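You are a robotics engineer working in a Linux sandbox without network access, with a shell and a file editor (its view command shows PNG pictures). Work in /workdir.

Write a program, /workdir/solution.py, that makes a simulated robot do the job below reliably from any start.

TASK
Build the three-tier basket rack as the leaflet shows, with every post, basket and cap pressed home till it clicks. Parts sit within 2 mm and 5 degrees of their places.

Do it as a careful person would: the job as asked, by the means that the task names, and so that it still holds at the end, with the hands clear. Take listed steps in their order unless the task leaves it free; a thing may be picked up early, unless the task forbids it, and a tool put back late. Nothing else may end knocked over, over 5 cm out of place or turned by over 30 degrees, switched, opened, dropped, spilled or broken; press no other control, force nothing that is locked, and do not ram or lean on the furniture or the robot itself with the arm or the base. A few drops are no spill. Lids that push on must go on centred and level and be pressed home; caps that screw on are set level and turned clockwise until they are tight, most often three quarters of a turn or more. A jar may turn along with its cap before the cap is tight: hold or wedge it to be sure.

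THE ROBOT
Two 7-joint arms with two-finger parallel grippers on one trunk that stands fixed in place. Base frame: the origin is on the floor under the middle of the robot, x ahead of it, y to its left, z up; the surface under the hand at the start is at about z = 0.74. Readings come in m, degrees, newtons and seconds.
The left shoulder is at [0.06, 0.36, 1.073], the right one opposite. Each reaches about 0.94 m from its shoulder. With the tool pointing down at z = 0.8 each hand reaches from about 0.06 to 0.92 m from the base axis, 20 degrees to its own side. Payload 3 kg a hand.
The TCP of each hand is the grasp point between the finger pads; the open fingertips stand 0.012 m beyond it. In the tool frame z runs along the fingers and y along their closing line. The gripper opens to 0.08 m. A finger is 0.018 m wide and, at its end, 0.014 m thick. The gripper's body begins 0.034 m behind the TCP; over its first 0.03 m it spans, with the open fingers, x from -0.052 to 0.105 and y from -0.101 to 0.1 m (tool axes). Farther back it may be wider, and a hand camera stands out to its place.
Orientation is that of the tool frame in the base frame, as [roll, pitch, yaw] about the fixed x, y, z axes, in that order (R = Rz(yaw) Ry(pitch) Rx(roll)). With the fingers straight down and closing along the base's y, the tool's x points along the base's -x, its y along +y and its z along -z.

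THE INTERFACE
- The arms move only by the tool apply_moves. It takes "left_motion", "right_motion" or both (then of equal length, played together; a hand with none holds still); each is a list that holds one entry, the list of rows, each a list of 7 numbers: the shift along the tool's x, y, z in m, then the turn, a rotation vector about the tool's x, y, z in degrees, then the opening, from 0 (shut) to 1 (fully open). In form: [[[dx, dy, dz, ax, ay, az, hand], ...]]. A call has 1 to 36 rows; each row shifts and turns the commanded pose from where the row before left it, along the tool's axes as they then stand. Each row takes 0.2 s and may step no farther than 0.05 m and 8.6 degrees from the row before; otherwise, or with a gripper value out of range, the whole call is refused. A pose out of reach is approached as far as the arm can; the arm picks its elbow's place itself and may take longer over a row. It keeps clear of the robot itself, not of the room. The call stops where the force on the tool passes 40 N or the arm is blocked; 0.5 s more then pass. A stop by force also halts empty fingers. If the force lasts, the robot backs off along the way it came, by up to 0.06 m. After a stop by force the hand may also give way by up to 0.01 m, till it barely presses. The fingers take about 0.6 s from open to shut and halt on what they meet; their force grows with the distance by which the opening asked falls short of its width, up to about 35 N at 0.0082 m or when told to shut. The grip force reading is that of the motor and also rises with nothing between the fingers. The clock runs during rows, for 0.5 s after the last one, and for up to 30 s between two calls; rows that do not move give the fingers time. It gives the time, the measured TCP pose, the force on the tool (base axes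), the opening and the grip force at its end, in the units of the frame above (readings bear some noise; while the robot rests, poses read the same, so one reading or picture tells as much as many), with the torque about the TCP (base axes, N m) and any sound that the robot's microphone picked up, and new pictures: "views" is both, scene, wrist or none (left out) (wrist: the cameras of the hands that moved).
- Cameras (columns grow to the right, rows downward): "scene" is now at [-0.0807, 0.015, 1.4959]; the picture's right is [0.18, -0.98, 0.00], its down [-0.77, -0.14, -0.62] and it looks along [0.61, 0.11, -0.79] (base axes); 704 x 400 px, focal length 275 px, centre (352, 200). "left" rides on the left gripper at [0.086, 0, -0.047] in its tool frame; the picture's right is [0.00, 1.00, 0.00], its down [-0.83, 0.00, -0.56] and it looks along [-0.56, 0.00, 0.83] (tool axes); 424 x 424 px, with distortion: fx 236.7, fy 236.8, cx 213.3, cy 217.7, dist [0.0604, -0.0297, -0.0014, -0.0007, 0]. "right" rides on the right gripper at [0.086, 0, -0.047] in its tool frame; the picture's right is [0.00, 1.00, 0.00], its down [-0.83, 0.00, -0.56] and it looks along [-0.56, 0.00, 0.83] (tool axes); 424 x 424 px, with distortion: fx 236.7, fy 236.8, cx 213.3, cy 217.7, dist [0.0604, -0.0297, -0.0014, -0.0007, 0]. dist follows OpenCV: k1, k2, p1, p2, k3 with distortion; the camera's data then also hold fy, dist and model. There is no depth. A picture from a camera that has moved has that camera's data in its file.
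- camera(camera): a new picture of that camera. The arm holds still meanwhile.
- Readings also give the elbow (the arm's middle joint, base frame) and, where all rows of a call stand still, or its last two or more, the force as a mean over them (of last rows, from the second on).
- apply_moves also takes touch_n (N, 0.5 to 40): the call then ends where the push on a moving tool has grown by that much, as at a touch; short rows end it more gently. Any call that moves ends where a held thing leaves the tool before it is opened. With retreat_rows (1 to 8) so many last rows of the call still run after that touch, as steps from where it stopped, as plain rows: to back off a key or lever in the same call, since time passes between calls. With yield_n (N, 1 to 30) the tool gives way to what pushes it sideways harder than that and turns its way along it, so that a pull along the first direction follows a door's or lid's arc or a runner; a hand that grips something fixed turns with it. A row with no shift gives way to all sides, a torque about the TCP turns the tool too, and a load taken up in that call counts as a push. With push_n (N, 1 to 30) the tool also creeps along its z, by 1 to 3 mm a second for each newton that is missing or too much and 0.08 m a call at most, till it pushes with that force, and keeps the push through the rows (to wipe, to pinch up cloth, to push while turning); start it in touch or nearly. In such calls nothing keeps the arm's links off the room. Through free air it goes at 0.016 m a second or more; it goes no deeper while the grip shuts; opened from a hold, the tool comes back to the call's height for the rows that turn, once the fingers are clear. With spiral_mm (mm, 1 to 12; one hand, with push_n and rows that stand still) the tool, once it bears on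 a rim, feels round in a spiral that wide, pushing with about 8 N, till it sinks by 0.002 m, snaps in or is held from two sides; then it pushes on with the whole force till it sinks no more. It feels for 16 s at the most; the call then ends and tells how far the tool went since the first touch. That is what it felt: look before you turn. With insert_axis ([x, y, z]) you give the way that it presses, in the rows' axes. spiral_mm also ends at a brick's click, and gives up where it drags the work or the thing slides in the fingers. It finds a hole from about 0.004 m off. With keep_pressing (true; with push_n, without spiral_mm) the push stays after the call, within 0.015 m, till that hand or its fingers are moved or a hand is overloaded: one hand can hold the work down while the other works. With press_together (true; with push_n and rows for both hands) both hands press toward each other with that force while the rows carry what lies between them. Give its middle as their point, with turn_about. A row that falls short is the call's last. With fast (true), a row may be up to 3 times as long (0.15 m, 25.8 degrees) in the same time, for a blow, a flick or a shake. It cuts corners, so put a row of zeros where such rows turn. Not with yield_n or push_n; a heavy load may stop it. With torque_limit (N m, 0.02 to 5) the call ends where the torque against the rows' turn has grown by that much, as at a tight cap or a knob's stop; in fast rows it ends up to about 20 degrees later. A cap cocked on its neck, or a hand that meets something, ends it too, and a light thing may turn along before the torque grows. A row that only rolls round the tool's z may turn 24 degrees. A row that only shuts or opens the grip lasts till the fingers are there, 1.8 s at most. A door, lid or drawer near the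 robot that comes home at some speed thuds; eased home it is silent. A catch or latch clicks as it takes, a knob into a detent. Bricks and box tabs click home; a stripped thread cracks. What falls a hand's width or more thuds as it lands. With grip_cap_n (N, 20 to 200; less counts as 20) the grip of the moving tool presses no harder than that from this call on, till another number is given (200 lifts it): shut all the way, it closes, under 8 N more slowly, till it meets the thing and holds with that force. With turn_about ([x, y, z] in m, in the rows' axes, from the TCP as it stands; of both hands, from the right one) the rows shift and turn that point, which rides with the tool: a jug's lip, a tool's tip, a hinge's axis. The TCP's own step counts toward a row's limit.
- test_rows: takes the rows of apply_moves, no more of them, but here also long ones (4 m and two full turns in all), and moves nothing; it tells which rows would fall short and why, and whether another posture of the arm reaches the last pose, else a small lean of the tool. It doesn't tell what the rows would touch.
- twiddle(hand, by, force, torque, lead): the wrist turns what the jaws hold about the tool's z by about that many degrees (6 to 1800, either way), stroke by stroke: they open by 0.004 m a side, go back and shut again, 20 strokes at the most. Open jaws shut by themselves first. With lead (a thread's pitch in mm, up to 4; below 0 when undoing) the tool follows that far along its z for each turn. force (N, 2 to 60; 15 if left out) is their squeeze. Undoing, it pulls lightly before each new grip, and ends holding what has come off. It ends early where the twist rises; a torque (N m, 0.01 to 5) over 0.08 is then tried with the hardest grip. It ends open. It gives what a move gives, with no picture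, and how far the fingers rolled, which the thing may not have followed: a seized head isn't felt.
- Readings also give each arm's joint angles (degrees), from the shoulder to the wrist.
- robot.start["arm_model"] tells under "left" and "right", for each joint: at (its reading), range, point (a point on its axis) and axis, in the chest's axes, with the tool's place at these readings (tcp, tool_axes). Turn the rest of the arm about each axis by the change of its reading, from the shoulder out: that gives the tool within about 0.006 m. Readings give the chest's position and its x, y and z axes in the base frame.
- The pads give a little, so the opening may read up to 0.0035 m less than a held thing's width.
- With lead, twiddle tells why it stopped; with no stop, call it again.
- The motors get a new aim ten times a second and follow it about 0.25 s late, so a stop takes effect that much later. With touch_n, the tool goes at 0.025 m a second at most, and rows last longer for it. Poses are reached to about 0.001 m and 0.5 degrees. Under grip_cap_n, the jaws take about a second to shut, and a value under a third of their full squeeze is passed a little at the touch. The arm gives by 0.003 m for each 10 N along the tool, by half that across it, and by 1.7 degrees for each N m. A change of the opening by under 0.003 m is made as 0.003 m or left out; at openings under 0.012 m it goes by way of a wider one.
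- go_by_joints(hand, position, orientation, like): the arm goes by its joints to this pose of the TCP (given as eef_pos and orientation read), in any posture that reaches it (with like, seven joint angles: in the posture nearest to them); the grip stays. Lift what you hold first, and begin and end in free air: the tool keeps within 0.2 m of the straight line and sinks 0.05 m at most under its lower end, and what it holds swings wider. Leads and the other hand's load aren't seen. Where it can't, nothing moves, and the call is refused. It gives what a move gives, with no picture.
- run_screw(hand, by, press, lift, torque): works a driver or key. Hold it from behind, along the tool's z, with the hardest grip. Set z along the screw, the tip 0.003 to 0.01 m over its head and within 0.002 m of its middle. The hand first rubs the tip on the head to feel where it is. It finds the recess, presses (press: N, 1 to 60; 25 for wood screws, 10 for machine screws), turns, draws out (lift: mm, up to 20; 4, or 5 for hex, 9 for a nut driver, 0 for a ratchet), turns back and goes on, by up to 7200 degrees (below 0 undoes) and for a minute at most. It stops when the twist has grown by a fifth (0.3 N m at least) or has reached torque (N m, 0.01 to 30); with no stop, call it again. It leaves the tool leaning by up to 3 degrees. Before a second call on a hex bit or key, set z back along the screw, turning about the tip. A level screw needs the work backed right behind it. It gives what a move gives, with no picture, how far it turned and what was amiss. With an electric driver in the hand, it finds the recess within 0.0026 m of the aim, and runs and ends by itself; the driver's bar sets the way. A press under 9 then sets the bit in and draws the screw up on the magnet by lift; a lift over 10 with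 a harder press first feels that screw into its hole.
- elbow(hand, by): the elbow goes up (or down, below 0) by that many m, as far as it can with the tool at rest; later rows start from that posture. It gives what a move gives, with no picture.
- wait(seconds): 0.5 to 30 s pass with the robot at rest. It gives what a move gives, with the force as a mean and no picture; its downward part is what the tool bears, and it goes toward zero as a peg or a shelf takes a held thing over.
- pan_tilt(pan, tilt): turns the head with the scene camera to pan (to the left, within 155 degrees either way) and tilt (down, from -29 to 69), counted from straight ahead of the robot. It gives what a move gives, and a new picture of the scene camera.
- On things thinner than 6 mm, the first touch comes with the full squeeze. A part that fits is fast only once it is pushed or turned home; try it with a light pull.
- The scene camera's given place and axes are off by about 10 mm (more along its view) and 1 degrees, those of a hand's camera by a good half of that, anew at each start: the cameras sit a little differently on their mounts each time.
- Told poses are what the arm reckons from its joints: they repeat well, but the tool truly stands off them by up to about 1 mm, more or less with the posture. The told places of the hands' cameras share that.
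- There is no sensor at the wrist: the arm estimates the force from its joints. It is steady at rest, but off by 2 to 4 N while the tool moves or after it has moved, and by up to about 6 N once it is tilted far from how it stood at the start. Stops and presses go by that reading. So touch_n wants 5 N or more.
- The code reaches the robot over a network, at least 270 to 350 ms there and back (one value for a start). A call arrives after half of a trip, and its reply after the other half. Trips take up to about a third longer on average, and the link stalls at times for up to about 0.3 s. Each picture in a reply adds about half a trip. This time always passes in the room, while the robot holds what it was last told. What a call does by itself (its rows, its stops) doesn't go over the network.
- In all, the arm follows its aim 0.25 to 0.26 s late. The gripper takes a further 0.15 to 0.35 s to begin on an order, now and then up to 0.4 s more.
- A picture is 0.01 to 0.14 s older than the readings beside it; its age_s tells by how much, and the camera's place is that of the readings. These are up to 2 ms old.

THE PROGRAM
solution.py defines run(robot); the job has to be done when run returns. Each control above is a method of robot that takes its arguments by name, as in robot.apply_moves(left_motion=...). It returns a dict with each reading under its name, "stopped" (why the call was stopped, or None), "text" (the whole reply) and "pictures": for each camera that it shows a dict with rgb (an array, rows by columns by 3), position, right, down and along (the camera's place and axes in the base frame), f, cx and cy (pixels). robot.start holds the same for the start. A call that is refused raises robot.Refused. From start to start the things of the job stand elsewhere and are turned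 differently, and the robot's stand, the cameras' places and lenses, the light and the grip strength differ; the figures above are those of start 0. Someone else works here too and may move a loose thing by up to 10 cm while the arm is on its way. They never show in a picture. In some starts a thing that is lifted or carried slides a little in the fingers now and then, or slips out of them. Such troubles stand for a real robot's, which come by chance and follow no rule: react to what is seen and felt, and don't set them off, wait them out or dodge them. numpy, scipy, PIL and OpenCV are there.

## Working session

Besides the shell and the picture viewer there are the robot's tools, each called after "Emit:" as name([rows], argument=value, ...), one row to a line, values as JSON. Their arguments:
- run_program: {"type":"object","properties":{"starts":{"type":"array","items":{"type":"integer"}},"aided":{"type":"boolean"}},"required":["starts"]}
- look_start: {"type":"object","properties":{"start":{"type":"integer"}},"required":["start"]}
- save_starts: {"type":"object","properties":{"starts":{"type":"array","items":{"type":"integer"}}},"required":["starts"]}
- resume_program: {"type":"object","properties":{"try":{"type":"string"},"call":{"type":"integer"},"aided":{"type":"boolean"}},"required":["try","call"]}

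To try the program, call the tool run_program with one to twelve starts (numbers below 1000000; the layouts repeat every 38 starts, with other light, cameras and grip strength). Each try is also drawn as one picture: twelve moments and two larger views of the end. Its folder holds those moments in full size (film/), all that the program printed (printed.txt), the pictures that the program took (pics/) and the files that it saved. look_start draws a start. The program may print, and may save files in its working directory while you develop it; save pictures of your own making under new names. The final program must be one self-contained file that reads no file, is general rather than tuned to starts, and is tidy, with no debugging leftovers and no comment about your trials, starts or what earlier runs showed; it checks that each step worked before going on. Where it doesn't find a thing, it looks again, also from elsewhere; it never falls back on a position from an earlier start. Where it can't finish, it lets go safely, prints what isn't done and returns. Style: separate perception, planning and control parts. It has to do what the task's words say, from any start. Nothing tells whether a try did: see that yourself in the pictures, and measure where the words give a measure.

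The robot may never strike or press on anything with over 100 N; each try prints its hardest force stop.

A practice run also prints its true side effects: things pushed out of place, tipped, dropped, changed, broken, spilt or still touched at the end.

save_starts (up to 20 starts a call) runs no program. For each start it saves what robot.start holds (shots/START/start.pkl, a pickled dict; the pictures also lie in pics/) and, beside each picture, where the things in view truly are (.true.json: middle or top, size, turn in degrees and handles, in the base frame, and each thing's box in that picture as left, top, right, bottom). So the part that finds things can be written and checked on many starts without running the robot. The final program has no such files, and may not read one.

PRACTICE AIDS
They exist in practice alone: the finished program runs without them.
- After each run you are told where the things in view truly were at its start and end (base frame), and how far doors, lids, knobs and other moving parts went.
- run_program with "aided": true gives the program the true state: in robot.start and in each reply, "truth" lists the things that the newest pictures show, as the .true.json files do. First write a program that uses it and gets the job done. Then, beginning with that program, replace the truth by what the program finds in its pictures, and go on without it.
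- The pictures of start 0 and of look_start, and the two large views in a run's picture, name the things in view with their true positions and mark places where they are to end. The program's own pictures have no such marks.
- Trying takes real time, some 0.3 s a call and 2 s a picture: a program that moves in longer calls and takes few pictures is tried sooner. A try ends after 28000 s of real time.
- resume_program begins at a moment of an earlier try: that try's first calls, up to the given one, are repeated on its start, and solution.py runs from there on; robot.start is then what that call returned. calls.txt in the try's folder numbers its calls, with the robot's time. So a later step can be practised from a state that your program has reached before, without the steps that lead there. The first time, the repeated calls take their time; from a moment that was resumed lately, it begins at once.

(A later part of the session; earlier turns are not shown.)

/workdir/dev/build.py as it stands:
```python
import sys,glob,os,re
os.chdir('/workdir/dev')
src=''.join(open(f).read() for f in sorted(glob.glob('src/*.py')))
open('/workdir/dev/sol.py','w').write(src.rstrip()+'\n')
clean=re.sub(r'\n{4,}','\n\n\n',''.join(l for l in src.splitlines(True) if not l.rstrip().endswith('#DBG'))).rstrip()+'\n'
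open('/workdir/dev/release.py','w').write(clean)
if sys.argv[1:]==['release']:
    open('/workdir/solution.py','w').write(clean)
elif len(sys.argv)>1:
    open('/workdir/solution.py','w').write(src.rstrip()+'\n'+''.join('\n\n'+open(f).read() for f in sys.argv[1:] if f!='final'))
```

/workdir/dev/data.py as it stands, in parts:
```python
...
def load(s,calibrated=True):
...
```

```bash
cd /workdir; grep -n "TROUBLE" runs/052_start422/log.txt | head -3; awk '/pick divider/{f=1} f' runs/052_start422/log.txt | grep -v "posts \[\|spots \[" | cut -c1-190 | head -130
```

```text
206:  808 TROUBLE the fingers missed the cap
300: 1155 TROUBLE the left arm fell short of its goal
324: 1253 TROUBLE the left arm fell short of its goal
 1130 pick divider (333.0 255.0 749.3 | 0.0 0.0 88.0)
 1136    elbow right 0.16 -> 0.05 [ -5. -32. -15.]
 1137    elbow right 0.05 -> 0.05 [ -5. -32. -15.]
 1140    locate divider (333.0 255.0 749.3 | 0.0 0.0 88.0) -> (331.9 255.7 749.4 | -0.1 0.0 89.4)
 1140    grasp left fit 16.58 [-91.   0.   0.] 0.032
 1147    follow 0.89 (331.4 255.7 749.4 | -0.1 0.0 89.3)
 1147    locate divider (331.9 255.7 749.4 | -0.1 0.0 89.4) -> (331.4 255.7 749.4 | -0.1 0.0 89.3)
 1151    touched at (0.1 -0.2 -19.2 | 0.1 0.2 0.1) [110.0, -2.2, -95.2, 173.7, -20.3, 6.7, -55.8]
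 1152    touched at (0.1 -0.3 -19.2 | 0.1 0.2 -0.0) [109.9, -2.1, -95.1, 173.7, -20.3, 6.7, -55.8]
 1153    touched at (-0.0 -0.3 -19.2 | 0.1 0.2 -0.0) [109.9, -2.1, -95.1, 173.7, -20.3, 6.7, -55.8]
 1155    off 0 13.8 0.2 (331.4 255.7 825.4 | 180.0 0.0 89.3) [97.5, -4.3, -86.0, 173.2, -29.8, 8.1, -49.8]
 1155 TROUBLE the left arm fell short of its goal
 1159 pick divider (330.0 -354.0 749.3 | 0.0 0.0 92.0)
 1165    elbow left 0.17 -> 0.05 [ 22. -37. -14.]
 1171    locate divider (330.0 -354.0 749.3 | 0.0 0.0 92.0) -> (332.1 -353.3 749.5 | 0.3 0.0 90.1)
 1171    grasp right fit 16.93 [90.  0.  0.] 0.014
 1178    follow 0.68 (332.4 -353.3 749.5 | 0.2 0.0 89.9)
 1178    locate divider (332.1 -353.3 749.5 | 0.3 0.0 90.1) -> (332.4 -353.3 749.5 | 0.2 0.0 89.9)
 1187    grip divider 0.002 [-0.2, 1.5, -0.7]
 1189 fit divider right
 1197    elbow right -0.27 -> -0.06 [  7. -43.  16.]
 1200    held 0.9 (0.2 0.0 39.9 | -180.0 0.1 180.0) -> (0.2 3.3 39.9 | -179.2 0.1 179.7)
 1200    rack (372.2 -43.1 927.6 | 0.0 0.0 90.1)
 1220    poke (-0.4 -1.1 -0.2 | 0.0 0.0 -0.2) [0.4, 0.3, 0.4]
 1220    held 0.66 (0.2 3.3 39.9 | -179.2 0.1 179.7) -> (0.2 3.9 39.9 | -178.7 0.1 179.6)
 1220    in slot (0.5 -1.4 -0.2 | 0.5 0.0 -179.8)
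 1232    tab 0.2
 1234 pick divider (331.4 255.7 749.4 | -0.1 0.0 89.3)
 1234    grasp left fit 24.59 [-91.   0.   0.] 0.032
 1245    follow 0.89 (331.2 255.7 749.4 | -0.1 0.0 89.2)
 1245    locate divider (331.4 255.7 749.4 | -0.1 0.0 89.3) -> (331.2 255.7 749.4 | -0.1 0.0 89.2)
 1250    touched at (0.5 -0.8 -18.3 | 0.1 0.1 0.2) [111.5, -1.9, -96.1, 173.9, -17.9, 6.3, -57.9]
 1250    touched at (0.4 -0.7 -18.3 | 0.1 0.1 0.1) [111.4, -1.8, -96.0, 173.9, -17.9, 6.3, -57.8]
 1252    touched at (0.5 -0.7 -18.3 | 0.1 0.1 0.1) [111.4, -1.8, -96.0, 173.9, -17.9, 6.3, -57.8]
 1253    off 0 14.5 0.2 (331.2 255.7 825.4 | 180.0 0.0 89.2) [97.0, -3.4, -84.5, 173.5, -26.9, 7.7, -51.6]
 1253 TROUBLE the left arm fell short of its goal
 1257 pick divider (331.2 255.7 749.4 | -0.1 0.0 89.2)
 1257    grasp left fit 32.59 [-91.   0.   0.] 0.032
 1258    follow 0.89 (331.4 255.8 749.4 | -0.0 0.0 89.2)
 1258    locate divider (331.2 255.7 749.4 | -0.1 0.0 89.2) -> (331.4 255.8 749.4 | -0.0 0.0 89.2)
 1263    touched at (0.3 -0.9 -19.0 | 0.1 0.1 0.1) [108.2, -2.2, -93.6, 173.8, -20.4, 6.6, -56.0]
 1264    touched at (0.4 -0.8 -19.0 | 0.1 0.1 0.1) [108.2, -2.2, -93.6, 173.8, -20.5, 6.6, -55.9]
 1265    touched at (0.4 -0.8 -19.0 | 0.1 0.1 0.1) [108.2, -2.2, -93.6, 173.8, -20.5, 6.6, -55.9]
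 1266    off 0 14.5 0.3 (331.4 255.8 825.4 | 180.0 0.0 89.2) [98.9, -3.6, -86.6, 173.2, -27.9, 8.0, -50.9]
 1266 TROUBLE the left arm fell short of its goal
 1278    elbow left 0.18 -> 0.04 [  9. -49.  -9.]
 1282    elbow left 0.05 -> 0.05 [ -5. -47. -10.]
 1314    elbow right -0.13 -> -0.07 [ 13. -38.  17.]
 1318 survey {'post': 0, 'cap': 0, 'divider': 1, 'blue': 0, 'pink': 0, 'yellow': 0} table 0.7403 edge 0.249
 1318 stock {'post': 0, 'cap': 0, 'divider': 1, 'blue': 0, 'pink': 0, 'yellow': 0}
 1318 pick divider (333.0 255.0 749.3 | 0.0 0.0 88.0)
 1329    locate divider (333.0 255.0 749.3 | 0.0 0.0 88.0) -> (331.8 255.7 749.5 | -0.1 -0.0 89.3)
 1329    grasp left fit 40.58 [-91.   0.   0.] 0.032
 1336    follow 0.88 (331.4 255.8 749.4 | -0.1 -0.0 89.2)
 1336    locate divider (331.8 255.7 749.5 | -0.1 -0.0 89.3) -> (331.4 255.8 749.4 | -0.1 -0.0 89.2)
 1340    touched at (0.1 -0.3 -19.6 | 0.1 0.0 -0.2) [105.9, -2.4, -91.5, 173.7, -20.7, 6.7, -55.6]
 1341    touched at (0.0 -0.3 -19.6 | 0.1 0.0 -0.1) [105.9, -2.4, -91.5, 173.7, -20.7, 6.7, -55.6]
 1343    touched at (0.0 -0.3 -19.6 | 0.1 0.0 -0.2) [105.9, -2.4, -91.5, 173.7, -20.7, 6.7, -55.6]
 1344    off 0 14.3 0.1 (331.4 255.8 825.4 | 180.0 0.0 89.2) [98.3, -3.6, -85.8, 173.4, -27.2, 7.8, -51.3]
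 1344 TROUBLE the left arm fell short of its goal
 1348 pick divider (331.4 255.8 749.4 | -0.1 -0.0 89.2)
 1348    grasp left fit 48.59 [-91.   0.   0.] 0.032
 1350    follow 0.89 (331.4 255.8 749.4 | -0.0 -0.0 89.2)
 1350    locate divider (331.4 255.8 749.4 | -0.1 -0.0 89.2) -> (331.4 255.8 749.4 | -0.0 -0.0 89.2)
 1354    touched at (0.5 0.0 -20.4 | 0.0 -0.1 0.0) [103.4, -3.1, -90.5, 173.5, -25.3, 7.2, -52.8]
 1355    touched at (0.5 0.0 -20.4 | 0.0 0.0 0.0) [103.3, -3.1, -90.5, 173.5, -25.3, 7.2, -52.7]
 1356    touched at (0.5 0.0 -20.3 | 0.0 0.0 0.0) [103.3, -3.1, -90.5, 173.5, -25.3, 7.2, -52.7]
 1358    off 0 20.1 0.1 (331.4 255.8 825.4 | 180.0 0.0 89.2) [69.5, -18.7, -63.4, 172.5, -47.4, 22.8, -38.5]
 1358 TROUBLE the left arm fell short of its goal
 1370    elbow left 0.17 -> 0.05 [ 15. -53. -10.]
 1371    elbow left 0.05 -> 0.05 [ 15. -53. -10.]
 1375    elbow left 0.06 -> 0.06 [  1. -52. -10.]
 1397    elbow right 0.06 -> 0.06 [-14. -46. -12.]
 1413 survey {'post': 0, 'cap': 0, 'divider': 1, 'blue': 0, 'pink': 0, 'yellow': 0} table 0.7403 edge 0.249
 1413 stock {'post': 0, 'cap': 0, 'divider': 1, 'blue': 0, 'pink': 0, 'yellow': 0}
 1413 pick divider (333.0 255.0 749.3 | 0.0 0.0 88.0)
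 1423    locate divider (333.0 255.0 749.3 | 0.0 0.0 88.0) -> (332.1 256.0 749.5 | -0.1 -0.0 89.3)
 1423    grasp left fit 56.58 [-91.   0.   0.] 0.032
 1429    follow 0.91 (331.3 256.0 749.5 | -0.1 -0.0 89.2)
 1429    locate divider (332.1 256.0 749.5 | -0.1 -0.0 89.3) -> (331.3 256.0 749.5 | -0.1 -0.0 89.2)
 1434    touched at (-0.3 -0.1 -14.7 | 0.3 -0.1 0.0) [138.6, -2.8, -124.6, 173.3, -21.8, 5.7, -55.1]
 1435    touched at (-0.1 -0.1 -14.7 | 0.3 -0.1 0.0) [138.5, -2.8, -124.6, 173.3, -21.8, 5.8, -55.1]
 1436    touched at (-0.2 -0.1 -14.7 | 0.3 -0.1 0.0) [138.5, -2.8, -124.6, 173.3, -21.8, 5.8, -55.1]
 1438    off 0 19.1 0.2 (331.3 256.0 825.5 | -180.0 0.0 89.2) [127.5, -2.1, -112.3, 173.7, -17.8, 6.0, -57.9]
 1438 TROUBLE the left arm fell short of its goal
 1438    SHORT left hand would fall short: row 1 (row 1: joint 4 at its end (1 is at the shoulder); short by 0.015 m and 0.0 degrees; another posture of the arm reaches the last pose) (335.9
 1440    off 4 14.8 0.1 (335.9 254.5 822.4 | -179.8 0.1 89.2) [115.0, -2.1, -99.7, 173.6, -17.0, 6.5, -58.4]
 1444 pick divider (331.3 256.0 749.5 | -0.1 -0.0 89.2)
 1444    grasp left fit 64.59 [-91.   0.   0.] 0.032
 1445    follow 0.87 (331.7 256.0 749.4 | -0.1 -0.0 89.2)
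 1445    locate divider (331.3 256.0 749.5 | -0.1 -0.0 89.2) -> (331.7 256.0 749.4 | -0.1 -0.0 89.2)
 1450    touched at (-0.0 -0.2 -19.3 | 0.0 -0.1 0.2) [109.2, -2.3, -94.8, 173.7, -20.3, 6.4, -56.4]
 1451    touched at (-0.0 -0.3 -19.3 | -0.1 -0.1 0.2) [109.2, -2.3, -94.7, 173.8, -20.3, 6.4, -56.4]
 1452    touched at (-0.1 -0.3 -19.3 | -0.1 -0.1 0.2) [109.2, -2.3, -94.7, 173.8, -20.3, 6.4, -56.4]
 1453    off 0 13.8 0.3 (331.7 256.0 825.4 | -180.0 0.0 89.2) [97.4, -4.0, -85.7, 173.3, -29.3, 7.9, -50.3]
 1453 TROUBLE the left arm fell short of its goal
 1465    elbow left 0.17 -> 0.05 [ 19. -51. -11.]
 1466    elbow left 0.05 -> 0.05 [ 19. -52. -11.]
 1470    elbow left 0.06 -> 0.06 [  6. -54.  -9.]
 1502    elbow right -0.13 -> -0.03 [ 35. -32.   8.]
 1505 survey {'post': 0, 'cap': 0, 'divider': 1, 'blue': 0, 'pink': 0, 'yellow': 0} table 0.7403 edge 0.249
 1505 stock {'post': 0, 'cap': 0, 'divider': 1, 'blue': 0, 'pink': 0, 'yellow': 0}
 1505 pick divider (333.0 255.0 749.3 | 0.0 0.0 88.0)
 1512    elbow right 0.1 -> 0.08 [  5. -33. -24.]
 1514    elbow right 0.08 -> 0.05 [ -6. -31. -14.]
 1517    locate divider (333.0 255.0 749.3 | 0.0 0.0 88.0) -> (331.8 255.8 749.5 | -0.1 -0.0 89.3)
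 1517    grasp left fit 72.58 [-91.   0.   0.] 0.032
 1524    follow 0.89 (331.4 255.8 749.5 | -0.1 -0.0 89.2)
 1524    locate divider (331.8 255.8 749.5 | -0.1 -0.0 89.3) -> (331.4 255.8 749.5 | -0.1 -0.0 89.2)
 1529    touched at (0.5 -0.2 -18.8 | 0.1 0.2 -0.2) [109.8, -2.1, -95.1, 173.7, -20.1, 6.7, -55.9]
 1530    touched at (0.1 -0.3 -18.9 | 0.1 0.3 -0.1) [109.7, -2.1, -95.0, 173.7, -20.3, 6.7, -55.8]
 1531    touched at (0.1 -0.3 -18.9 | 0.1 0.3 -0.1) [109.7, -2.1, -95.0, 173.7, -20.3, 6.7, -55.8]
 1532    off 0 14.0 0.3 (331.4 255.8 825.5 | 180.0 0.0 89.2) [97.6, -3.9, -85.7, 173.1, -29.8, 8.4, -49.3]
 1532 TROUBLE the left arm fell short of its goal
 1536 pick divider (331.4 255.8 749.5 | -0.1 -0.0 89.2)
 1536    grasp left fit 80.59 [-91.   0.   0.] 0.032
 1538    follow 0.9 (331.4 255.8 749.5 | -0.0 -0.0 89.3)
 1538    locate divider (331.4 255.8 749.5 | -0.1 -0.0 89.2) -> (331.4 255.8 749.5 | -0.0 -0.0 89.3)
 1542    touched at (-0.1 0.4 -17.0 | 0.1 0.1 0.4) [126.7, -2.1, -111.7, 173.6, -19.4, 6.1, -56.8]
 1543    touched at (-0.0 0.3 -17.1 | 0.1 0.2 0.4) [126.6, -2.0, -111.6, 173.6, -19.4, 6.1, -56.8]
 1544    touched at (-0.1 0.3 -17.1 | 0.1 0.2 0.4) [126.6, -2.0, -111.6, 173.6, -19.4, 6.1, -56.8]
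 1545    off 0 18.0 0.4 (331.4 255.8 825.5 | 180.0 0.0 89.3) [122.0, -1.6, -106.1, 173.8, -16.6, 6.1, -58.7]
 1545 TROUBLE the left arm fell short of its goal
 1556    elbow left 0.16 -> 0.04 [ 20. -36. -13.]
```

```bash
cd /workdir; grep -B22 -A40 "did not click" runs/052_start425/log.txt | cut -c1-190; echo; awk '/pick divider/{f=1} f' runs/052_start384/log.txt | grep -v "posts \[\|spots \[" | cut -c1-190 | head -90;  grep -c mouth runs/052_*/log.txt
```

```text
  372 fit post right
  375    slide -0.5
  375    held 0.95 (0.2 0.0 75.9 | 180.0 0.2 180.0) -> (-0.7 0.4 75.8 | 179.6 0.0 180.0)
  375    rack (677.0 41.0 749.6 | 0.0 0.0 89.7)
  383    poke (0.4 -0.0 1.1 | 0.1 0.1 -0.3) [-0.3, -0.9, 0.7]
  386    heard snap
  386    press 20 (614.8 -64.4 857.8 | 179.5 0.1 -159.9) 0.0162
  389 pick pink (834.5 315.8 750.2 | 0.0 0.0 16.8)
  389    grasp left fit 0.18 [-163.   -0.  -12.] 0.041
  395    off 0 2.7 0.3 (420.0 -409.0 1120.2 | 180.0 0.0 180.0) [-0.4, -35.6, -6.3, 145.2, -3.8, 70.3, -3.9]
  404    locate pink (834.5 315.8 750.2 | 0.0 0.0 16.8) -> (834.4 317.6 751.9 | 0.9 0.4 16.4)
  409    locate pink (834.4 317.6 751.9 | 0.9 0.4 16.4) -> (834.3 315.8 751.3 | 0.4 0.6 16.4)
  412    grip pink 0.0144 [2.1, 0.4, 0.3]
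  414 fit pink left
  421    peek 0.327 0.059 0.03 [ 0.151 -0.003  0.157]
  421    held (1.2 60.9 44.4 | -169.0 -0.2 -0.3)
  421    rack (676.3 39.7 751.3 | 0.0 0.0 89.8)
  432    poke (-1.1 -0.6 9.9 | 0.3 0.4 -0.2) [0.8, 0.6, -1.0]
  441    poke (-0.7 -0.5 5.7 | -0.0 0.5 -0.1) [1.1, 0.5, 0.9]
  450    rack (674.7 37.5 848.7 | 0.0 0.0 89.6)
  457    press 24 (683.0 37.1 862.2 | -179.8 0.1 179.5) 0.0
  460    press 32 (682.9 37.2 862.2 | -179.9 0.1 179.5) 0.0
  462 TROUBLE the pink basket did not click
  464 pick pink (681.7 37.5 838.2 | 0.0 0.0 89.6)
  464    grasp right fit 0.0 [90.  0. 12.] 0.144
  473    elbow left 0.14 -> 0.03 [-12. -30. -10.]
  478    locate pink (681.7 37.5 838.2 | 0.0 0.0 89.6) -> (673.6 37.3 848.7 | 0.0 0.0 88.9)
  483    locate pink (673.6 37.3 848.7 | 0.0 0.0 88.9) -> (673.8 37.8 848.8 | -0.1 -0.1 88.9)
  486    grip pink 0.0141 [-0.3, -1.3, -1.8]
  488 fit pink right
  491    peek 0.332 0.018 0.03 [ 0.152 -0.001  0.158]
  491    held (-0.8 -56.9 42.7 | -168.4 0.1 -179.8)
  491    rack (673.5 39.0 749.9 | 0.0 0.0 89.9)
  502    poke (0.0 0.7 2.9 | -0.1 -0.0 0.1) [0.0, -0.7, 0.0]
  511    rack (673.4 38.4 839.8 | 0.0 0.0 90.0)
  520    heard snap
  520    press 24 (676.3 39.4 851.7 | 179.7 0.2 -179.9) 0.0
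  522 pick post (644.4 331.0 749.2 | 0.0 0.0 0.0)
  522    grasp left fit -0.06 [0. 0. 0.] 0.206
  529    elbow right 0.06 -> 0.06 [ 10. -36. -15.]
  533    locate post (644.4 331.0 749.2 | 0.0 0.0 0.0) -> (645.7 333.5 749.1 | 0.3 -0.1 -0.0)
  540    grip post 0.0162 [2.2, -0.1, 0.9]
  542 fit post left
  545    slide 0.0
  545    held 0.9 (0.0 0.0 75.4 | 180.0 -0.2 180.0) -> (-1.2 0.7 75.3 | 179.1 -0.3 -180.0)
  545    rack (675.8 39.1 839.4 | 0.0 0.0 90.6)
  554    poke (-0.2 0.4 1.4 | 0.3 -0.0 -0.3) [1.8, 0.9, 1.6]
  557    heard snap
  557    press 20 (736.3 142.9 945.7 | 179.1 0.5 159.7) 0.0162
  560 pick post (650.6 450.8 749.2 | 0.0 0.0 0.0)
  560    grasp left fit 0.06 [0. 0. 0.] 0.194
  566    locate post (650.6 450.8 749.2 | 0.0 0.0 0.0) -> (652.7 453.4 749.1 | 0.0 -0.1 -0.0)
  573    grip post 0.0162 [1.9, -1.4, -0.3]
  574 fit post left
  580    slide 0.5
  580    held 0.88 (-0.0 0.0 75.8 | 180.0 0.2 180.0) -> (-0.3 1.0 75.7 | 179.3 -0.0 180.0)
  580    rack (675.8 40.1 840.1 | 0.0 0.0 90.6)
  589    poke (-0.7 0.9 1.3 | -0.0 0.0 -0.1) [0.9, 0.6, 1.0]
  592    heard snap
  592    press 20 (613.3 141.7 946.0 | 179.4 0.2 160.5) 0.0162
  595 pick post (650.8 -358.3 749.2 | 0.0 0.0 0.0)
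  595    grasp right fit 0.4 [30.  0.  0.] 0.201
  606    locate post (650.8 -358.3 749.2 | 0.0 0.0 0.0) -> (653.3 -359.9 749.1 | -0.0 -0.1 0.0)

  936 pick divider (330.0 255.0 749.4 | 0.0 0.0 92.0)
  941    elbow right 0.06 -> 0.03 [-13. -30.  -8.]
  945    locate divider (330.0 255.0 749.4 | 0.0 0.0 92.0) -> (331.7 255.8 749.6 | 0.8 -0.1 89.8)
  945    grasp left fit 16.58 [-90.   0.   0.] 0.032
  951    follow 0.91 (331.0 255.8 749.6 | 0.8 -0.1 89.6)
  951    locate divider (331.7 255.8 749.6 | 0.8 -0.1 89.8) -> (331.0 255.8 749.6 | 0.8 -0.1 89.6)
  955    touched at (0.1 -0.6 -19.0 | 0.0 0.1 -0.1) [108.4, -2.3, -94.0, 173.8, -21.2, 6.6, -54.8]
  956    touched at (0.1 -0.5 -19.0 | 0.0 0.1 -0.1) [108.3, -2.3, -94.0, 173.8, -21.2, 6.6, -54.8]
  957    touched at (0.1 -0.5 -19.0 | 0.0 0.1 -0.1) [108.3, -2.3, -94.0, 173.8, -21.2, 6.6, -54.8]
  959    off 0 14.5 0.2 (331.0 255.8 825.6 | 180.0 0.0 89.6) [98.3, -3.8, -86.4, 173.3, -29.2, 8.0, -49.4]
  959 TROUBLE the left arm fell short of its goal
  962 pick divider (333.0 -351.0 749.4 | 0.0 0.0 92.0)
  968    elbow left 0.17 -> 0.05 [ 22. -37. -14.]
  975    locate divider (333.0 -351.0 749.4 | 0.0 0.0 92.0) -> (332.2 -353.8 749.5 | 0.3 -0.0 90.3)
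  975    grasp right fit 16.93 [90.  0.  0.] 0.014
  981    follow 0.75 (333.8 -353.8 749.5 | 0.2 -0.0 90.1)
  981    locate divider (332.2 -353.8 749.5 | 0.3 -0.0 90.3) -> (333.8 -353.8 749.5 | 0.2 -0.0 90.1)
  990    grip divider 0.0018 [-0.1, 1.8, 1.0]
  992 fit divider right
 1000    elbow right -0.27 -> -0.04 [ 11. -43.  11.]
 1003    held 0.76 (0.1 -0.0 39.8 | 180.0 0.1 -180.0) -> (0.1 -0.7 39.8 | 179.3 0.1 179.9)
 1003    rack (360.7 -44.6 927.3 | 0.0 0.0 89.5)
 1022    poke (0.8 1.0 0.3 | -0.1 -0.1 -0.1) [-0.9, 1.0, 2.2]
 1022    held 0.77 (0.1 -0.7 39.8 | 179.3 0.1 179.9) -> (0.1 -0.4 39.8 | 178.9 0.1 179.8)
 1022    in slot (0.1 2.0 0.4 | -0.5 -0.1 -179.6)
 1034    tab -0.1
 1036 pick divider (331.0 255.8 749.6 | 0.8 -0.1 89.6)
 1036    grasp left fit 24.59 [-90.   0.   0.] 0.031
 1047    follow 0.93 (331.0 255.7 749.6 | 0.8 -0.1 89.6)
 1047    locate divider (331.0 255.8 749.6 | 0.8 -0.1 89.6) -> (331.0 255.7 749.6 | 0.8 -0.1 89.6)
 1051    touched at (0.3 0.5 -18.4 | 0.1 0.1 0.2) [113.9, -2.2, -99.3, 173.7, -20.1, 6.5, -56.0]
 1052    touched at (0.6 0.5 -18.4 | 0.1 0.1 0.2) [113.8, -2.2, -99.2, 173.7, -20.1, 6.5, -56.0]
 1053    touched at (0.5 0.5 -18.4 | 0.1 0.1 0.2) [113.8, -2.2, -99.2, 173.7, -20.1, 6.5, -56.0]
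 1054    off 0 16.7 0.2 (331.0 255.7 825.6 | 180.0 0.0 89.6) [108.0, -2.6, -94.3, 173.5, -22.7, 6.9, -54.2]
 1054 TROUBLE the left arm fell short of its goal
 1058 pick divider (331.0 255.7 749.6 | 0.8 -0.1 89.6)
 1058    grasp left fit 32.59 [-90.   0.   0.] 0.031
 1060    follow 0.92 (331.2 255.7 749.6 | 0.7 -0.1 89.6)
 1060    locate divider (331.0 255.7 749.6 | 0.8 -0.1 89.6) -> (331.2 255.7 749.6 | 0.7 -0.1 89.6)
 1064    touched at (0.4 -0.1 -19.4 | -0.2 0.0 -0.3) [106.9, -2.4, -93.0, 173.8, -22.5, 6.4, -53.8]
 1065    touched at (0.4 0.0 -19.4 | -0.3 0.0 -0.2) [106.9, -2.3, -92.9, 173.8, -22.6, 6.3, -53.8]
 1066    touched at (0.4 0.0 -19.4 | -0.3 0.0 -0.2) [106.9, -2.3, -92.9, 173.8, -22.6, 6.3, -53.8]
 1068    off 0 19.4 0.3 (331.2 255.7 825.6 | 180.0 0.0 89.6) [69.0, -18.4, -63.0, 172.8, -46.9, 22.3, -38.4]
 1068 TROUBLE the left arm fell short of its goal
 1079    elbow left 0.16 -> 0.01 [ 10. -52.  -3.]
 1110    elbow right -0.13 -> -0.07 [ 19. -34.  21.]
 1113 survey {'post': 0, 'cap': 0, 'divider': 1, 'blue': 0, 'pink': 0, 'yellow': 0} table 0.7404 edge 0.249
 1113 stock {'post': 0, 'cap': 0, 'divider': 1, 'blue': 0, 'pink': 0, 'yellow': 0}
 1113 pick divider (330.0 255.0 749.4 | 0.0 0.0 92.0)
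 1123    locate divider (330.0 255.0 749.4 | 0.0 0.0 92.0) -> (331.7 255.8 749.6 | 0.7 -0.1 89.8)
 1123    grasp left fit 40.58 [-90.   0.   0.] 0.032
 1130    follow 0.88 (331.0 255.8 749.6 | 0.7 -0.1 89.6)
 1130    locate divider (331.7 255.8 749.6 | 0.7 -0.1 89.8) -> (331.0 255.8 749.6 | 0.7 -0.1 89.6)
 1136    grip divider 0.0021 [2.1, -2.2, -1.8]
 1139 fit divider left
 1145    elbow left -0.24 -> -0.07 [ 11. -32.  23.]
 1148    held 0.99 (0.0 -0.0 40.7 | -180.0 -0.0 0.0) -> (0.0 1.1 40.7 | 179.4 -0.0 0.0)
 1148    rack (362.5 -42.0 927.2 | 0.0 0.0 88.6)
 1168    poke (-0.3 1.1 -0.2 | 0.1 -0.1 -0.1) [-1.2, -1.8, -0.6]
 1168    held 0.72 (0.0 1.1 40.7 | 179.4 -0.0 0.0) -> (0.0 1.1 40.7 | 178.9 -0.0 0.0)
 1168    in slot (1.6 -0.7 -0.2 | -0.4 -0.1 0.7)
 1180    tab -0.6
 1186    off 0 2.1 0.4 (420.0 412.0 1120.4 | 180.0 0.0 180.0) [-15.9, -35.6, 6.4, 145.1, 4.3, 70.4, -11.9]
runs/052_start384/log.txt:0
runs/052_start422/log.txt:0
runs/052_start424/log.txt:0
runs/052_start425/log.txt:0
runs/052_start429/log.txt:0
runs/052_start431/log.txt:0
runs/052_start437/log.txt:0
runs/052_start441/log.txt:1
runs/052_start443/log.txt:0
runs/052_start449/log.txt:0
runs/052_start452/log.txt:0
runs/052_start455/log.txt:0
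```

```bash
cd /workdir/dev; cat src/20_reach.py; sed -n 1,36p src/22_plans.py; sed -n 99,160p src/22_plans.py; sed -n 563,612p src/22_plans.py; sed -n 687,700p src/22_plans.py
```

```text
# ======================================================================================
# Planning
# ======================================================================================

SHORTEST_STRETCH, LONGEST_STRETCH = 0.185, 0.705
EASY_STRETCH = 0.23             # nearer to the shoulder than this, the elbow has to swing aside
WORK_WIDTH = 0.66               # all of a hand stays this near the middle between the boards
HOVER = 0.07                    # how far short of a grasp the last look is taken
PEEK_HEIGHT = 0.05              # at this height over its home a basket's floor clears the posts
PEEK_SHIFT = 0.155              # and this far to the side, all of it does
CARRY_HEIGHT = 0.065            # the least height of a carried part over the table
CLIMB = 0.06                    # the most that a route rises in each of its steps
MOST_ACROSS = 0.23              # how far past the middle an arm may work
CAP_ROOM = 0.09                 # a cap nearer than this to the rack is hard to pick up
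SHIFT_HEIGHT = 0.035            # how high a basket is lifted to be moved out of the way
SHIFT_COST = 8
FAR_AWAY = np.array([5.0, 0, 0])
SETTING_LEANS = (-26, 49)       # how far the tool can lean with its fingers at the table
CAP_SLACK = 19                  # a cap that is let go at this tilt still rights itself

# Where the tool's point is put: below a post's top, and above the other parts' own frames.
POST_GRIP, CAP_GRIP, STEM_GRIP, DIVIDER_GRIP, RIM_GRIP = 0.012, 0.0235, 0.004, 0.040, 0.0425
WIDTHS = {'post': 0.0162, 'cap': 0.0205, 'stem': 0.0132, 'divider': 0.0015, 'rim': 0.014}
CAP_ANYHOW = 0.023              # the width of a cap that is taken askew or by its ends
STANDARD_HOLDS = {kind: inverse(tool_pose(height * UP)) for kind, height in
                  (('post', POST_LENGTH - POST_GRIP), ('cap', CAP_GRIP), ('divider', DIVIDER_GRIP))}


def wrist_middle(arm, pose):
    """The tool yaw at which the wrist's last joint is in the middle of its range."""
    x, y = pose[:2, 3] - SHOULDERS[arm][:2]
    return np.degrees(np.arctan2(y, x)) - 45 * SIDES[arm]


def wrist_angles(arm, pose):
    """Yaw, lean and roll, with the yaw counted the way round that the wrist can turn."""
    angles = tool_angles(pose)
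    middle = wrist_middle(arm, pose) if np.hypot(*angles[1:]) < 60 else 0.0
    angles[0] = middle + wrap(angles[0] - middle)
    return angles


def stretch(arm, pose):
    """The distance from the shoulder to the wrist."""
    along = pose[:3, 2]
    wrist = pose[:3, 3] - 0.207 * along - SHOULDERS[arm]
    return np.linalg.norm(wrist - 0.088 * unit(wrist - along * (wrist @ along)))


def elbow_swing(arm, pose, elbow):
    """How far the elbow stands outward of the upright plane through shoulder and wrist."""
    wrist = transform(pose, (0, 0, -0.207)) - SHOULDERS[arm]
    return SIDES[arm] * unit(np.cross(UP, wrist)) @ (elbow - SHOULDERS[arm])


def reach_margin(arm, pose):
    """How much farther the arm could go at this pose; negative where it cannot get there."""
    distance = stretch(arm, pose)
    spare_turn = 150 - abs(wrap(tool_angles(pose)[0] - wrist_middle(arm, pose)))
    from_other_arm = np.hypot(*(pose[:2, 3] - 0.207 * pose[:2, 2] - SHOULDERS[arm][:2] * [1, -1])) - 0.26
    return min(LONGEST_STRETCH - distance, distance - SHORTEST_STRETCH, spare_turn * 0.003, from_other_arm)


def within_reach(arm, pose, *reached):
    """The pose, moved level toward or away from the shoulder as far as the arm demands.

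    The arm is taken to manage whatever stretch it has at the poses in `reached`.
    """
    known = [stretch(arm, other) for other in reached]
    shortest, longest = min([EASY_STRETCH, *known]) - 0.002, max([LONGEST_STRETCH, *known]) + 0.002
    for _ in range(4):
        distance = stretch(arm, pose)
        excess = distance - np.clip(distance, shortest, longest)
        pose = shifted(pose, excess * unit((SHOULDERS[arm] - pose[:3, 3]) * [1, 1, 0]))
    return pose


@dataclass
class Grasp:
    """A way to take a part, and what can be done with the part when it is held so."""
    tool: np.ndarray
    opening: float
    width: float
    purpose: str                                        # 'fit', 'hand over' or 'set down'
    cost: float
    least_room: float = 0.003
    overshoot: float = 0.0                              # how much deeper the fingers feel for the ground
    arm: str = None
    hold: np.ndarray = None                             # the tool's pose in the part's frame
    shift: np.ndarray = None                            # where a basket that is in the way is to go


def turned_tools(part, leans, rolls=(0,), turn=0):
    """Tool orientations, at the origin, whose fingers close across the axis of a post or cap."""
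    axis = part.pose[:3, 2]
    if abs(axis[2]) > 0.95:
        yaws, rolls = np.arange(-180, 180, 15), (0,)
    else:
        yaws = np.degrees(np.arctan2(axis[1], axis[0])) + turn + np.array([0, 180])
    return [(tool_pose((0, 0, 0), yaw, lean, roll), wrap(yaw), lean)
            for yaw in yaws for lean in leans for roll in rolls]


def pads_on(world, tool, point, opening):
    """The tool with the middle of its pads on the point, or as near as the ground allows."""
    tool = shifted(tool, point) @ frame((0, 0, -0.003))
    return shifted(tool, max(0.0, 0.002 - height_over_ground(world, tool, hand_boxes(opening)[:2])) * UP)


def righting_lean(axis_in_tool):
    """The tool's lean that stands a held part's axis upright, or upside down if that is nearer."""
    return wrap(np.degrees(np.arctan2(-axis_in_tool[0], axis_in_tool[2])), 180)

def is_propped(part):
    """Whether a part is a lying divider with one of its long edges raised."""
    return part.kind == 'divider' and 6 < abs(tilt_of(part.pose) - 90) < 40


def divider_grasps(world, part):
    """By the tab; if it lies, by its long edges near one end, with the fingertips on the ground."""
    if tilt_of(part.pose) < 50:
        pose = part.pose if tilt_of(part.pose) > 5 else level_frame(part.pose[:3, 3], yaw_of(part.pose))
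        tools = [pose @ tool_pose(DIVIDER_GRIP * UP, yaw) for yaw in (0, 180)]
        return [Grasp(tool, 0.022, WIDTHS['divider'], 'fit',
                      abs(wrap(tool_angles(tool)[0] + 60 * np.sign(tool[1, 3]))) / 180) for tool in tools]
    face_up = part.pose @ frame(DIVIDER_SHOULDER / 2 * UP, (-np.sign(part.pose[2, 1]) * np.pi / 2, 0, 0))
    grasps = []
    for yaw, lean, along, leeway in itertools.product((0, 180), (0, 10, 20), (0.04, 0.032), (0.014, 0.006)):
        tool = face_up @ level_frame((0, 0, 0), yaw) @ tool_pose((along, 0, 0), 0, lean) @ frame(-FINGERTIP * UP)
        opening = DIVIDER_SHOULDER + leeway
        lift = max(0.0, 0.001 - height_over_ground(world, tool, hand_boxes(opening)[:2]))
        if lift < 0.006:
            cost = 600 * max(0.0, lift - 0.002) + lean / 3 + (along < 0.04) + 2 * (leeway < 0.01) \
                + 12 * (lift > 0 and is_propped(part))              # the lower finger would pass over its edge
            grasps.append(Grasp(shifted(tool, lift * UP), opening, DIVIDER_SHOULDER, 'hand over', cost,
                                least_room=0.002, overshoot=lift + 0.0035))
    return grasps


def basket_grasps(world, part):
    """Near the middle of a long side: deep over its sloping wall or, in a cramped place, by its rim."""
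    grasps = []
    farthest = 0.017 if part.kind == 'yellow' else 0.022            # short of the ribs for the dividers
    for wall, yaw, along in itertools.product((1, -1), (0, 180), farthest * np.array([0, 0.55, -0.55, 1, -1])):
        for lean in (0, 10, -10, 20, -20):
            by_rim = tool_pose((along, wall * RIM_MIDDLE, RIM_GRIP + abs(lean) * 5e-5), yaw, lean)
            by_wall = frame((along, wall * WALL_MIDDLE[0], WALL_MIDDLE[1]), (-wall * np.radians(WALL_SLOPE), 0, 0)) \
                @ tool_pose((0, 0, 0), yaw, lean)
            cost = abs(lean) / 12 + abs(along) * 30
            grasps += [Grasp(part.pose @ by_wall, 0.036, WIDTHS['rim'], 'fit', cost),
                       Grasp(part.pose @ by_rim, 0.032, WIDTHS['rim'], 'fit', cost + 3)]
    return grasps


def rate_grasps(world, part, arms, without=(), wanted=lambda grasp: True):
    """The possible grasps of a part by these arms, the best first; far worse ones are left out."""
    choices = {'post': post_grasps, 'cap': cap_grasps, 'divider': divider_grasps}.get(part.kind, basket_grasps)
    points, own, rated = world.obstacles([part, *without]), part.points(), []
    points = points[np.abs(points - part.middle).max(1) < 0.45]
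    near = points[np.abs(points - part.middle).max(1) < 0.16]
    for grasp in sorted(filter(wanted, choices(world, part)), key=lambda grasp: grasp.cost):
        if len(rated) > 100:
            break
        boxes, deepest = hand_boxes(grasp.opening), grasp.tool @ frame(grasp.overshoot / 2 * UP)
        if box_distance(boxes, deepest, near, 0.005) > grasp.least_room \
                and box_distance(boxes[4:], grasp.tool, own) > 0.005:
            failures = world.failures_near(grasp.tool, 0.012, 15)
            costs = [(pose_cost(world, arm, grasp.tool, grasp.opening, points, grasp.least_room), arm) for arm in arms]
            hold = inverse(part.pose) @ grasp.tool
            rated += [replace(grasp, cost=grasp.cost + cost + 4 * failures, arm=arm, hold=hold)
                      for cost, arm in costs if np.isfinite(cost)]
    return sorted(rated, key=lambda grasp: grasp.cost)


def basket_placing(arm, held, target):
def fitting_arms(world, kind):
    """The arms that reach an open place for this kind of part; both, if its turn has not come."""
    if kind != world.next_kind() or kind in COLOURS:
        return list(SIDES)
    return [arm for arm in SIDES if np.isfinite(best_place(world, arm, kind, STANDARD_HOLDS[kind])[0])]


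def plan_grasp(world, part):
    """The grasp that brings a part nearest to being fitted, or None."""
    if part.kind in COLOURS:
        return plan_basket_grasp(world, part)
    grasps = rate_grasps(world, part, SIDES)
    if part.kind == world.next_kind():
        costs = {arm: best_place(world, arm, part.kind, STANDARD_HOLDS[part.kind])[0] for arm in SIDES}
        grasps = [replace(grasp, cost=grasp.cost + min(10, costs[grasp.arm] if grasp.purpose == 'fit' else 10))
                  for grasp in grasps]
    return min(grasps, key=lambda grasp: grasp.cost, default=None)


def follow_grasp(world, part, planned):
    """The grasp nearest to the planned one for the part's renewed pose; None if that is far off."""
    def wanted(grasp):
        return is_near(grasp.tool, planned.tool, 0.025, 12) \
            and (part.kind not in COLOURS or is_near(inverse(part.pose) @ grasp.tool, planned.hold, 0.001, 1))

    return min(rate_grasps(world, part, [planned.arm], wanted=wanted), default=None,
               key=lambda grasp: np.dot(difference(grasp.tool, planned.tool), (1, 0.002))
               + 0.002 * grasp.cost * (part.kind == 'post'))


def choose_part(world, kind):
    """The loose part to take next: an easy one, but first those that are in the way of later steps."""
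    for part in world.loose:
        failures = sum(np.linalg.norm(tool[:3, 3] - part.middle) < 0.04 for tool in world.failed)
        if world.in_a_basket(part) or (in_the_way(world, part) and failures < 3 and plan_grasp(world, part)):
            return part
    parts = world.parts(kind)
    if kind in COLOURS:
        return (blocking_post(world, parts[0]) or parts[0]) if parts else None
    ahead = [plan_basket_grasp(world, basket, parts) for basket in world.parts('pink')]

    def cost(part):
        grasp = plan_grasp(world, part)
        aloofness = sum(8 * min(0.3, np.linalg.norm(part.middle - later.tool[:3, 3])) for later in ahead if later)
        aloofness += 50 * min(0.15, footprint_distance(world.rack, part.middle)) * (world.tiers == 1)
        return (grasp.cost if grasp else 50) + aloofness

    return min(parts, key=cost, default=None)


def parking_pose(world, arm):
    y = world.middle[1] + 0.46 * SIDES[arm] if world.boards else 0.4 * SIDES[arm]
    return tool_pose((0.42, y, world.table + 0.38))


def easy_joints(arm, pose):
    """Rough joint angles, with the elbow straight up, for a pose like the parking pose."""
    x, y = pose[:2, 3] - SHOULDERS[arm][:2]
    inward = -SIDES[arm] * np.degrees(np.arctan2(y, x))
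    return [inward, -35.0, 0.0, 144.0, 0.0, 70.0, inward]


def opening_view(world, arm, attempt):
    """A tool pose that overlooks one side of the table; each attempt takes another."""
```

```bash
cd /workdir/dev; python3 - <<'EOF'
import pickle,pprint
s=pickle.load(open('/workdir/shots/4/start.pkl','rb'))
pprint.pprint(s['arm_model'],width=200)
EOF
cat multi.py; ls
```

```text
{'left': {'at': [13.23, 19.66, 5.1, 99.36, -1.98, 60.97, 19.03],
          'axis': [[0.0, 0.0, -1.0], [0.2288, 0.9735, 0.0], [-0.3275, 0.077, -0.9417], [0.3094, 0.9505, -0.0299], [-0.8276, 0.2846, 0.4838], [0.3254, 0.9456, 0.0004], [-0.0017, 0.0002, 1.0]],
          'point': [[0.06, 0.36, 0.0], [0.06, 0.36, 0.0], [0.1635, 0.3357, 0.2976], [0.2371, 0.3108, 0.2699], [0.5936, 0.1912, 0.1563], [0.5936, 0.1912, 0.1563], [0.677, 0.1626, 0.0495]],
          'range': [[-164.0, 164.0], [-99.0, 99.0], [-164.0, 164.0], [6.0, 174.0], [-164.0, 164.0], [-33.0, 179.0], [-209.0, 119.0]],
          'slides': [False, False, False, False, False, False, False],
          'tcp': [0.6771, 0.1625, -0.0505],
          'tool_axes': [[-1.0, -0.0007, -0.0017], [-0.0007, 1.0, -0.0002], [0.0017, -0.0002, -1.0]]},
 'right': {'at': [0.55, 0.01, -0.64, 127.17, -0.1, 52.93, -0.08],
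           'axis': [[0.0, 0.0, 1.0], [-0.0096, 1.0, 0.0], [0.0001, 0.0, 1.0], [0.0016, 1.0, 0.0], [0.7968, -0.0012, -0.6042], [0.0005, 1.0, -0.0014], [-0.0019, -0.0014, -1.0]],
           'point': [[0.06, -0.36, 0.0], [0.06, -0.36, 0.0], [0.06, -0.36, 0.316], [0.1425, -0.3601, 0.316], [0.4984, -0.3607, 0.1497], [0.4984, -0.3607, 0.1497], [0.5862, -0.3609, 0.0425]],
           'range': [[-164.0, 164.0], [-99.0, 99.0], [-164.0, 164.0], [6.0, 174.0], [-164.0, 164.0], [-33.0, 179.0], [-209.0, 119.0]],
           'slides': [False, False, False, False, False, False, False],
           'tcp': [0.586, -0.361, -0.0575],
           'tool_axes': [[-1.0, -0.0009, 0.0019], [-0.0009, 1.0, -0.0014], [-0.0019, -0.0014, -1.0]]}}
"""multi.py RUN:CLOCK[:STOPKIND] ...: a solution.py that takes up whichever of these states it is resumed at."""
import sys,pickle,base64,subprocess,zlib
S=[]
for a in sys.argv[1:]:
    run,clock,*stop=a.split(':'); f=open(f'/workdir/runs/{run}/events.pkl','rb'); best=None
    while True:
        try: e=pickle.load(f)
        except EOFError: break
        if e[1]=='state' and e[0]<=float(clock)+.9: best=e
    calls=[l.split() for l in open(f'/workdir/runs/{run}/calls.txt') if l.lstrip()[:1].isdigit()]
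    call=min((c for c in calls if c[3]!='camera'),key=lambda c:abs(float(c[1])-best[0]))
    S.append((best[0],best[3],stop and stop[0])); print(run,'state at',best[0],'-> call',call[:4])
open('/tmp/tail.py','w').write(f'''import base64,zlib
STATES=pickle.loads(zlib.decompress(base64.b64decode("{base64.b64encode(zlib.compress(pickle.dumps(S))).decode()}")))
def unplain(x):
    if isinstance(x,list): return [unplain(i) for i in x]
    if isinstance(x,tuple) and len(x)==2 and x[0] in('World','Part'):
        cls={{'World':World,'Part':Part}}[x[0]]; return cls(**{{k:unplain(v) for k,v in x[1].items() if k in cls.__dataclass_fields__}})
    return x
class Stop(Exception): pass
def run(robot):
    robot.start.setdefault('pictures',{{}})
    _,STATE,stop=min(STATES,key=lambda s:abs(s[0]-robot.start['clock']))
    b=Builder(robot); b.world=unplain(STATE['world']); b.surveyed=STATE['surveyed']; b.calibrated=set(SIDES); b.surveys=1; b.first_views=[]
    for n,(mount,load,gap,aim,opening) in STATE['arms'].items():
        a=b.arms[n]; a.mount,a.load,a.held_gap,a.opening=mount,unplain(load),gap,opening; a.taken_at=shifted(aim,-.025*UP)
        if difference(aim,a.pose)[0]<.002: a.aim=aim
    step=b.next_step
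    def next_step():
        if b.world.next_kind()==stop: raise Stop
        step()
    b.next_step=next_step
    with contextlib.suppress(Stop): b.build()
    b.finish(); print("left", b.world.left_to_do())
''')
subprocess.run(['python3','/workdir/dev/build.py','/tmp/tail.py'])
a.py
a_tmp.py
base.py
bask.py
bask2.py
build.py
cam.py
capset.py
cases.pkl
data.py
digest.py
dry.py
ed.py
endpics.py
exp_head.py
grid.py
inject.py
inject_resume.txt
injres
last.py
lg
lint.py
lit.py
log.txt
mc.py
mont.py
multi.py
pe
plot.py
pokes.py
py
release.py
rep.py
resume.py
sol.py
src
synth.pkl
synth.py
```

```bash
cd /workdir/dev; cat build.py; grep -n "def plan_lift" -A17 src/22_plans.py; grep -n "def facing_view" -A6 src/22_plans.py; grep -n "def pose_cost" -A28 src/21_room.py;  grep -n "def tool_path" -A28 src/21_room.py; grep -n "def plan_route" -A45 src/21_room.py
```

```text
import sys,glob,os,re
os.chdir('/workdir/dev')
src=''.join(open(f).read() for f in sorted(glob.glob('src/*.py')))
open('/workdir/dev/sol.py','w').write(src.rstrip()+'\n')
clean=re.sub(r'\n{4,}','\n\n\n',''.join(l for l in src.splitlines(True) if not l.rstrip().endswith('#DBG'))).rstrip()+'\n'
open('/workdir/dev/release.py','w').write(clean)
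if sys.argv[1:]==['release']:
    open('/workdir/solution.py','w').write(clean)
elif len(sys.argv)>1:
    open('/workdir/solution.py','w').write(src.rstrip()+'\n'+''.join('\n\n'+open(f).read() for f in sys.argv[1:] if f!='final'))
523:def plan_lift(world, arm, tool, load):
524-    """Waypoints that lift a load that was just gripped, drawing it out first if it lies under a rim."""
525-    if load.kind in COLOURS or abs((tool @ load.pose)[2, 2]) > 0.7:
526-        return [shifted(tool, (SHIFT_HEIGHT if load.kind in COLOURS else 0.025) * UP)]
527-    points = world.obstacles()
528-    overhead = points[points[:, 2] > transform(tool, load.points())[:, 2].max() + 0.005]
529-    shifts = [np.zeros(3)] + [reach * np.array([np.cos(a), np.sin(a), 0])
530-                              for reach in (0.02, 0.04) for a in np.arange(8) * np.pi / 4]
531-
532-    def ease(shift):
533-        room = clearance(arm, shifted(tool, shift + 0.025 * UP), 0.016, overhead, load)
534-        return min(0.003, room) - 0.01 * np.linalg.norm(shift)
535-
536-    shift = max(shifts, key=ease)
537-    return [shifted(tool, shift + height * UP) for height in (0.004, 0.025)]
538-
539-
540-def plan_hand_over(world, giver, taker, load):
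396:def facing_view(divider):
397-    """An arm, and its tool pose for a look at the face of a standing divider."""
398-    arm = max(SIDES, key=lambda arm: SIDES[arm] * divider.middle[1])
399-    return arm, tool_pose(divider.pose[:3, 3] + 0.125 * UP, wrap(yaw_of(divider.pose) + 90, 180))
400-
401-
402-def plan_inspection(world, spot):
50:def pose_cost(world, arm, tool, opening, points, least_room=0.003):
51-    """How cramped and strained the arm is at a pose; infinite where it cannot be."""
52-    reach = reach_margin(arm, tool)
53-    aside = transform(tool, HAND_OUTLINE)[:, 1] - world.middle[1]
54-    if reach < 0 or np.abs(aside).max() > WORK_WIDTH \
55-            or height_over_ground(world, tool, hand_boxes(opening)[2:]) < 0.003:
56-        return np.inf
57-    room = clearance(arm, tool, opening, points)
58-    if room < least_room:
59-        return np.inf
60-    across = max(0.0, -SIDES[arm] * aside[0])
61-    folded = stretch(arm, shifted(tool, 0.03 * UP)) < EASY_STRETCH
62-    return (2 * (1 - ramp(room, 0, 0.02)) ** 2 + 2 * (room < 0.003) + 1 - ramp(reach, 0, 0.05) + 16 * folded
63-            + 3 * across + (np.inf if across > MOST_ACROSS else 10 * max(0.0, across - 0.15)))
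64-
65-
66-def nearest_free_pose(world, arm, pose, opening, load):
67-    """The pose, drawn into the arm's reach, and raised if something is in the way there."""
68-    points = world.obstacles() if world.boards else np.zeros((0, 3))
69-    pose = within_reach(arm, pose)
70-    while pose[2, 3] < world.table + 0.42 and clearance(arm, pose, opening, points, load) < 0:
71-        log('   raised', fmt(pose))  #DBG
72-        pose = within_reach(arm, shifted(pose, 0.02 * UP))
73-    return pose
74-
75-
76-def tool_path(arm, start, goal, step=0.042, turn=7.5, pivot=(0, 0, 0)):
77-    """Evenly spaced poses up to the goal, along which the pivot goes straight."""
78-    ends = [wrist_angles(arm, pose) for pose in (start, goal)]
76:def tool_path(arm, start, goal, step=0.042, turn=7.5, pivot=(0, 0, 0)):
77-    """Evenly spaced poses up to the goal, along which the pivot goes straight."""
78-    ends = [wrist_angles(arm, pose) for pose in (start, goal)]
79-    points = [transform(pose, pivot) for pose in (start, goal)]
80-    sweep = np.linalg.norm(ends[1] - ends[0])
81-    length = np.linalg.norm(points[1] - points[0]) + np.radians(sweep) * np.linalg.norm(pivot)
82-    count = max(1, int(np.ceil(length / step)), int(np.ceil(sweep / turn)))
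83-    poses = [tool_pose(points[0] + u * (points[1] - points[0]), *(ends[0] + u * (ends[1] - ends[0])))
84-             @ frame(-np.asarray(pivot)) for u in np.arange(1, count + 1) / count]
85-    return [within_reach(arm, pose, start, goal) for pose in poses]
86-
87-
88-def plan_route(world, arm, start, goal, opening, load, pivot):
89-    """Waypoints that pass over everything on the way. A load is carried no higher than need be."""
90-    points = world.obstacles() if world.boards else np.zeros((0, 3))
91-    track = [start, *tool_path(arm, start, goal, 0.04, 7.5, pivot)]
92-
93-    def raised(pose, z):
94-        return within_reach(arm, at_height(pose, z), pose, start, goal)
95-
96-    def free_height(pose):
97-        z = world.table + CARRY_HEIGHT + load.points()[:, 2].max() if load else \
98-            max(pose[2, 3], world.table + (0.135 if world.boards else 0.22))
99-        while z < world.table + 0.42 and clearance(arm, raised(pose, z), opening, points, load) < 0.025:
100-            z += 0.015
101-        return z
102-
103-    heights = ndimage.maximum_filter([free_height(pose) for pose in track], 3)
104-    heights[[0, -1]] = np.maximum(heights[[0, -1]], (start[2, 3], goal[2, 3]))
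88:def plan_route(world, arm, start, goal, opening, load, pivot):
89-    """Waypoints that pass over everything on the way. A load is carried no higher than need be."""
90-    points = world.obstacles() if world.boards else np.zeros((0, 3))
91-    track = [start, *tool_path(arm, start, goal, 0.04, 7.5, pivot)]
92-
93-    def raised(pose, z):
94-        return within_reach(arm, at_height(pose, z), pose, start, goal)
95-
96-    def free_height(pose):
97-        z = world.table + CARRY_HEIGHT + load.points()[:, 2].max() if load else \
98-            max(pose[2, 3], world.table + (0.135 if world.boards else 0.22))
99-        while z < world.table + 0.42 and clearance(arm, raised(pose, z), opening, points, load) < 0.025:
100-            z += 0.015
101-        return z
102-
103-    heights = ndimage.maximum_filter([free_height(pose) for pose in track], 3)
104-    heights[[0, -1]] = np.maximum(heights[[0, -1]], (start[2, 3], goal[2, 3]))
105-    steps = np.arange(len(track))
106-    heights = (heights - CLIMB * np.abs(steps[:, None] - steps)).max(1)
107-    waypoints = [start, *map(raised, track, heights), goal]
108-    return [pose for before, pose in zip(waypoints, waypoints[1:])
109-            if not np.allclose(before, pose, atol=1e-5)] or [goal]
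110-
111-
```

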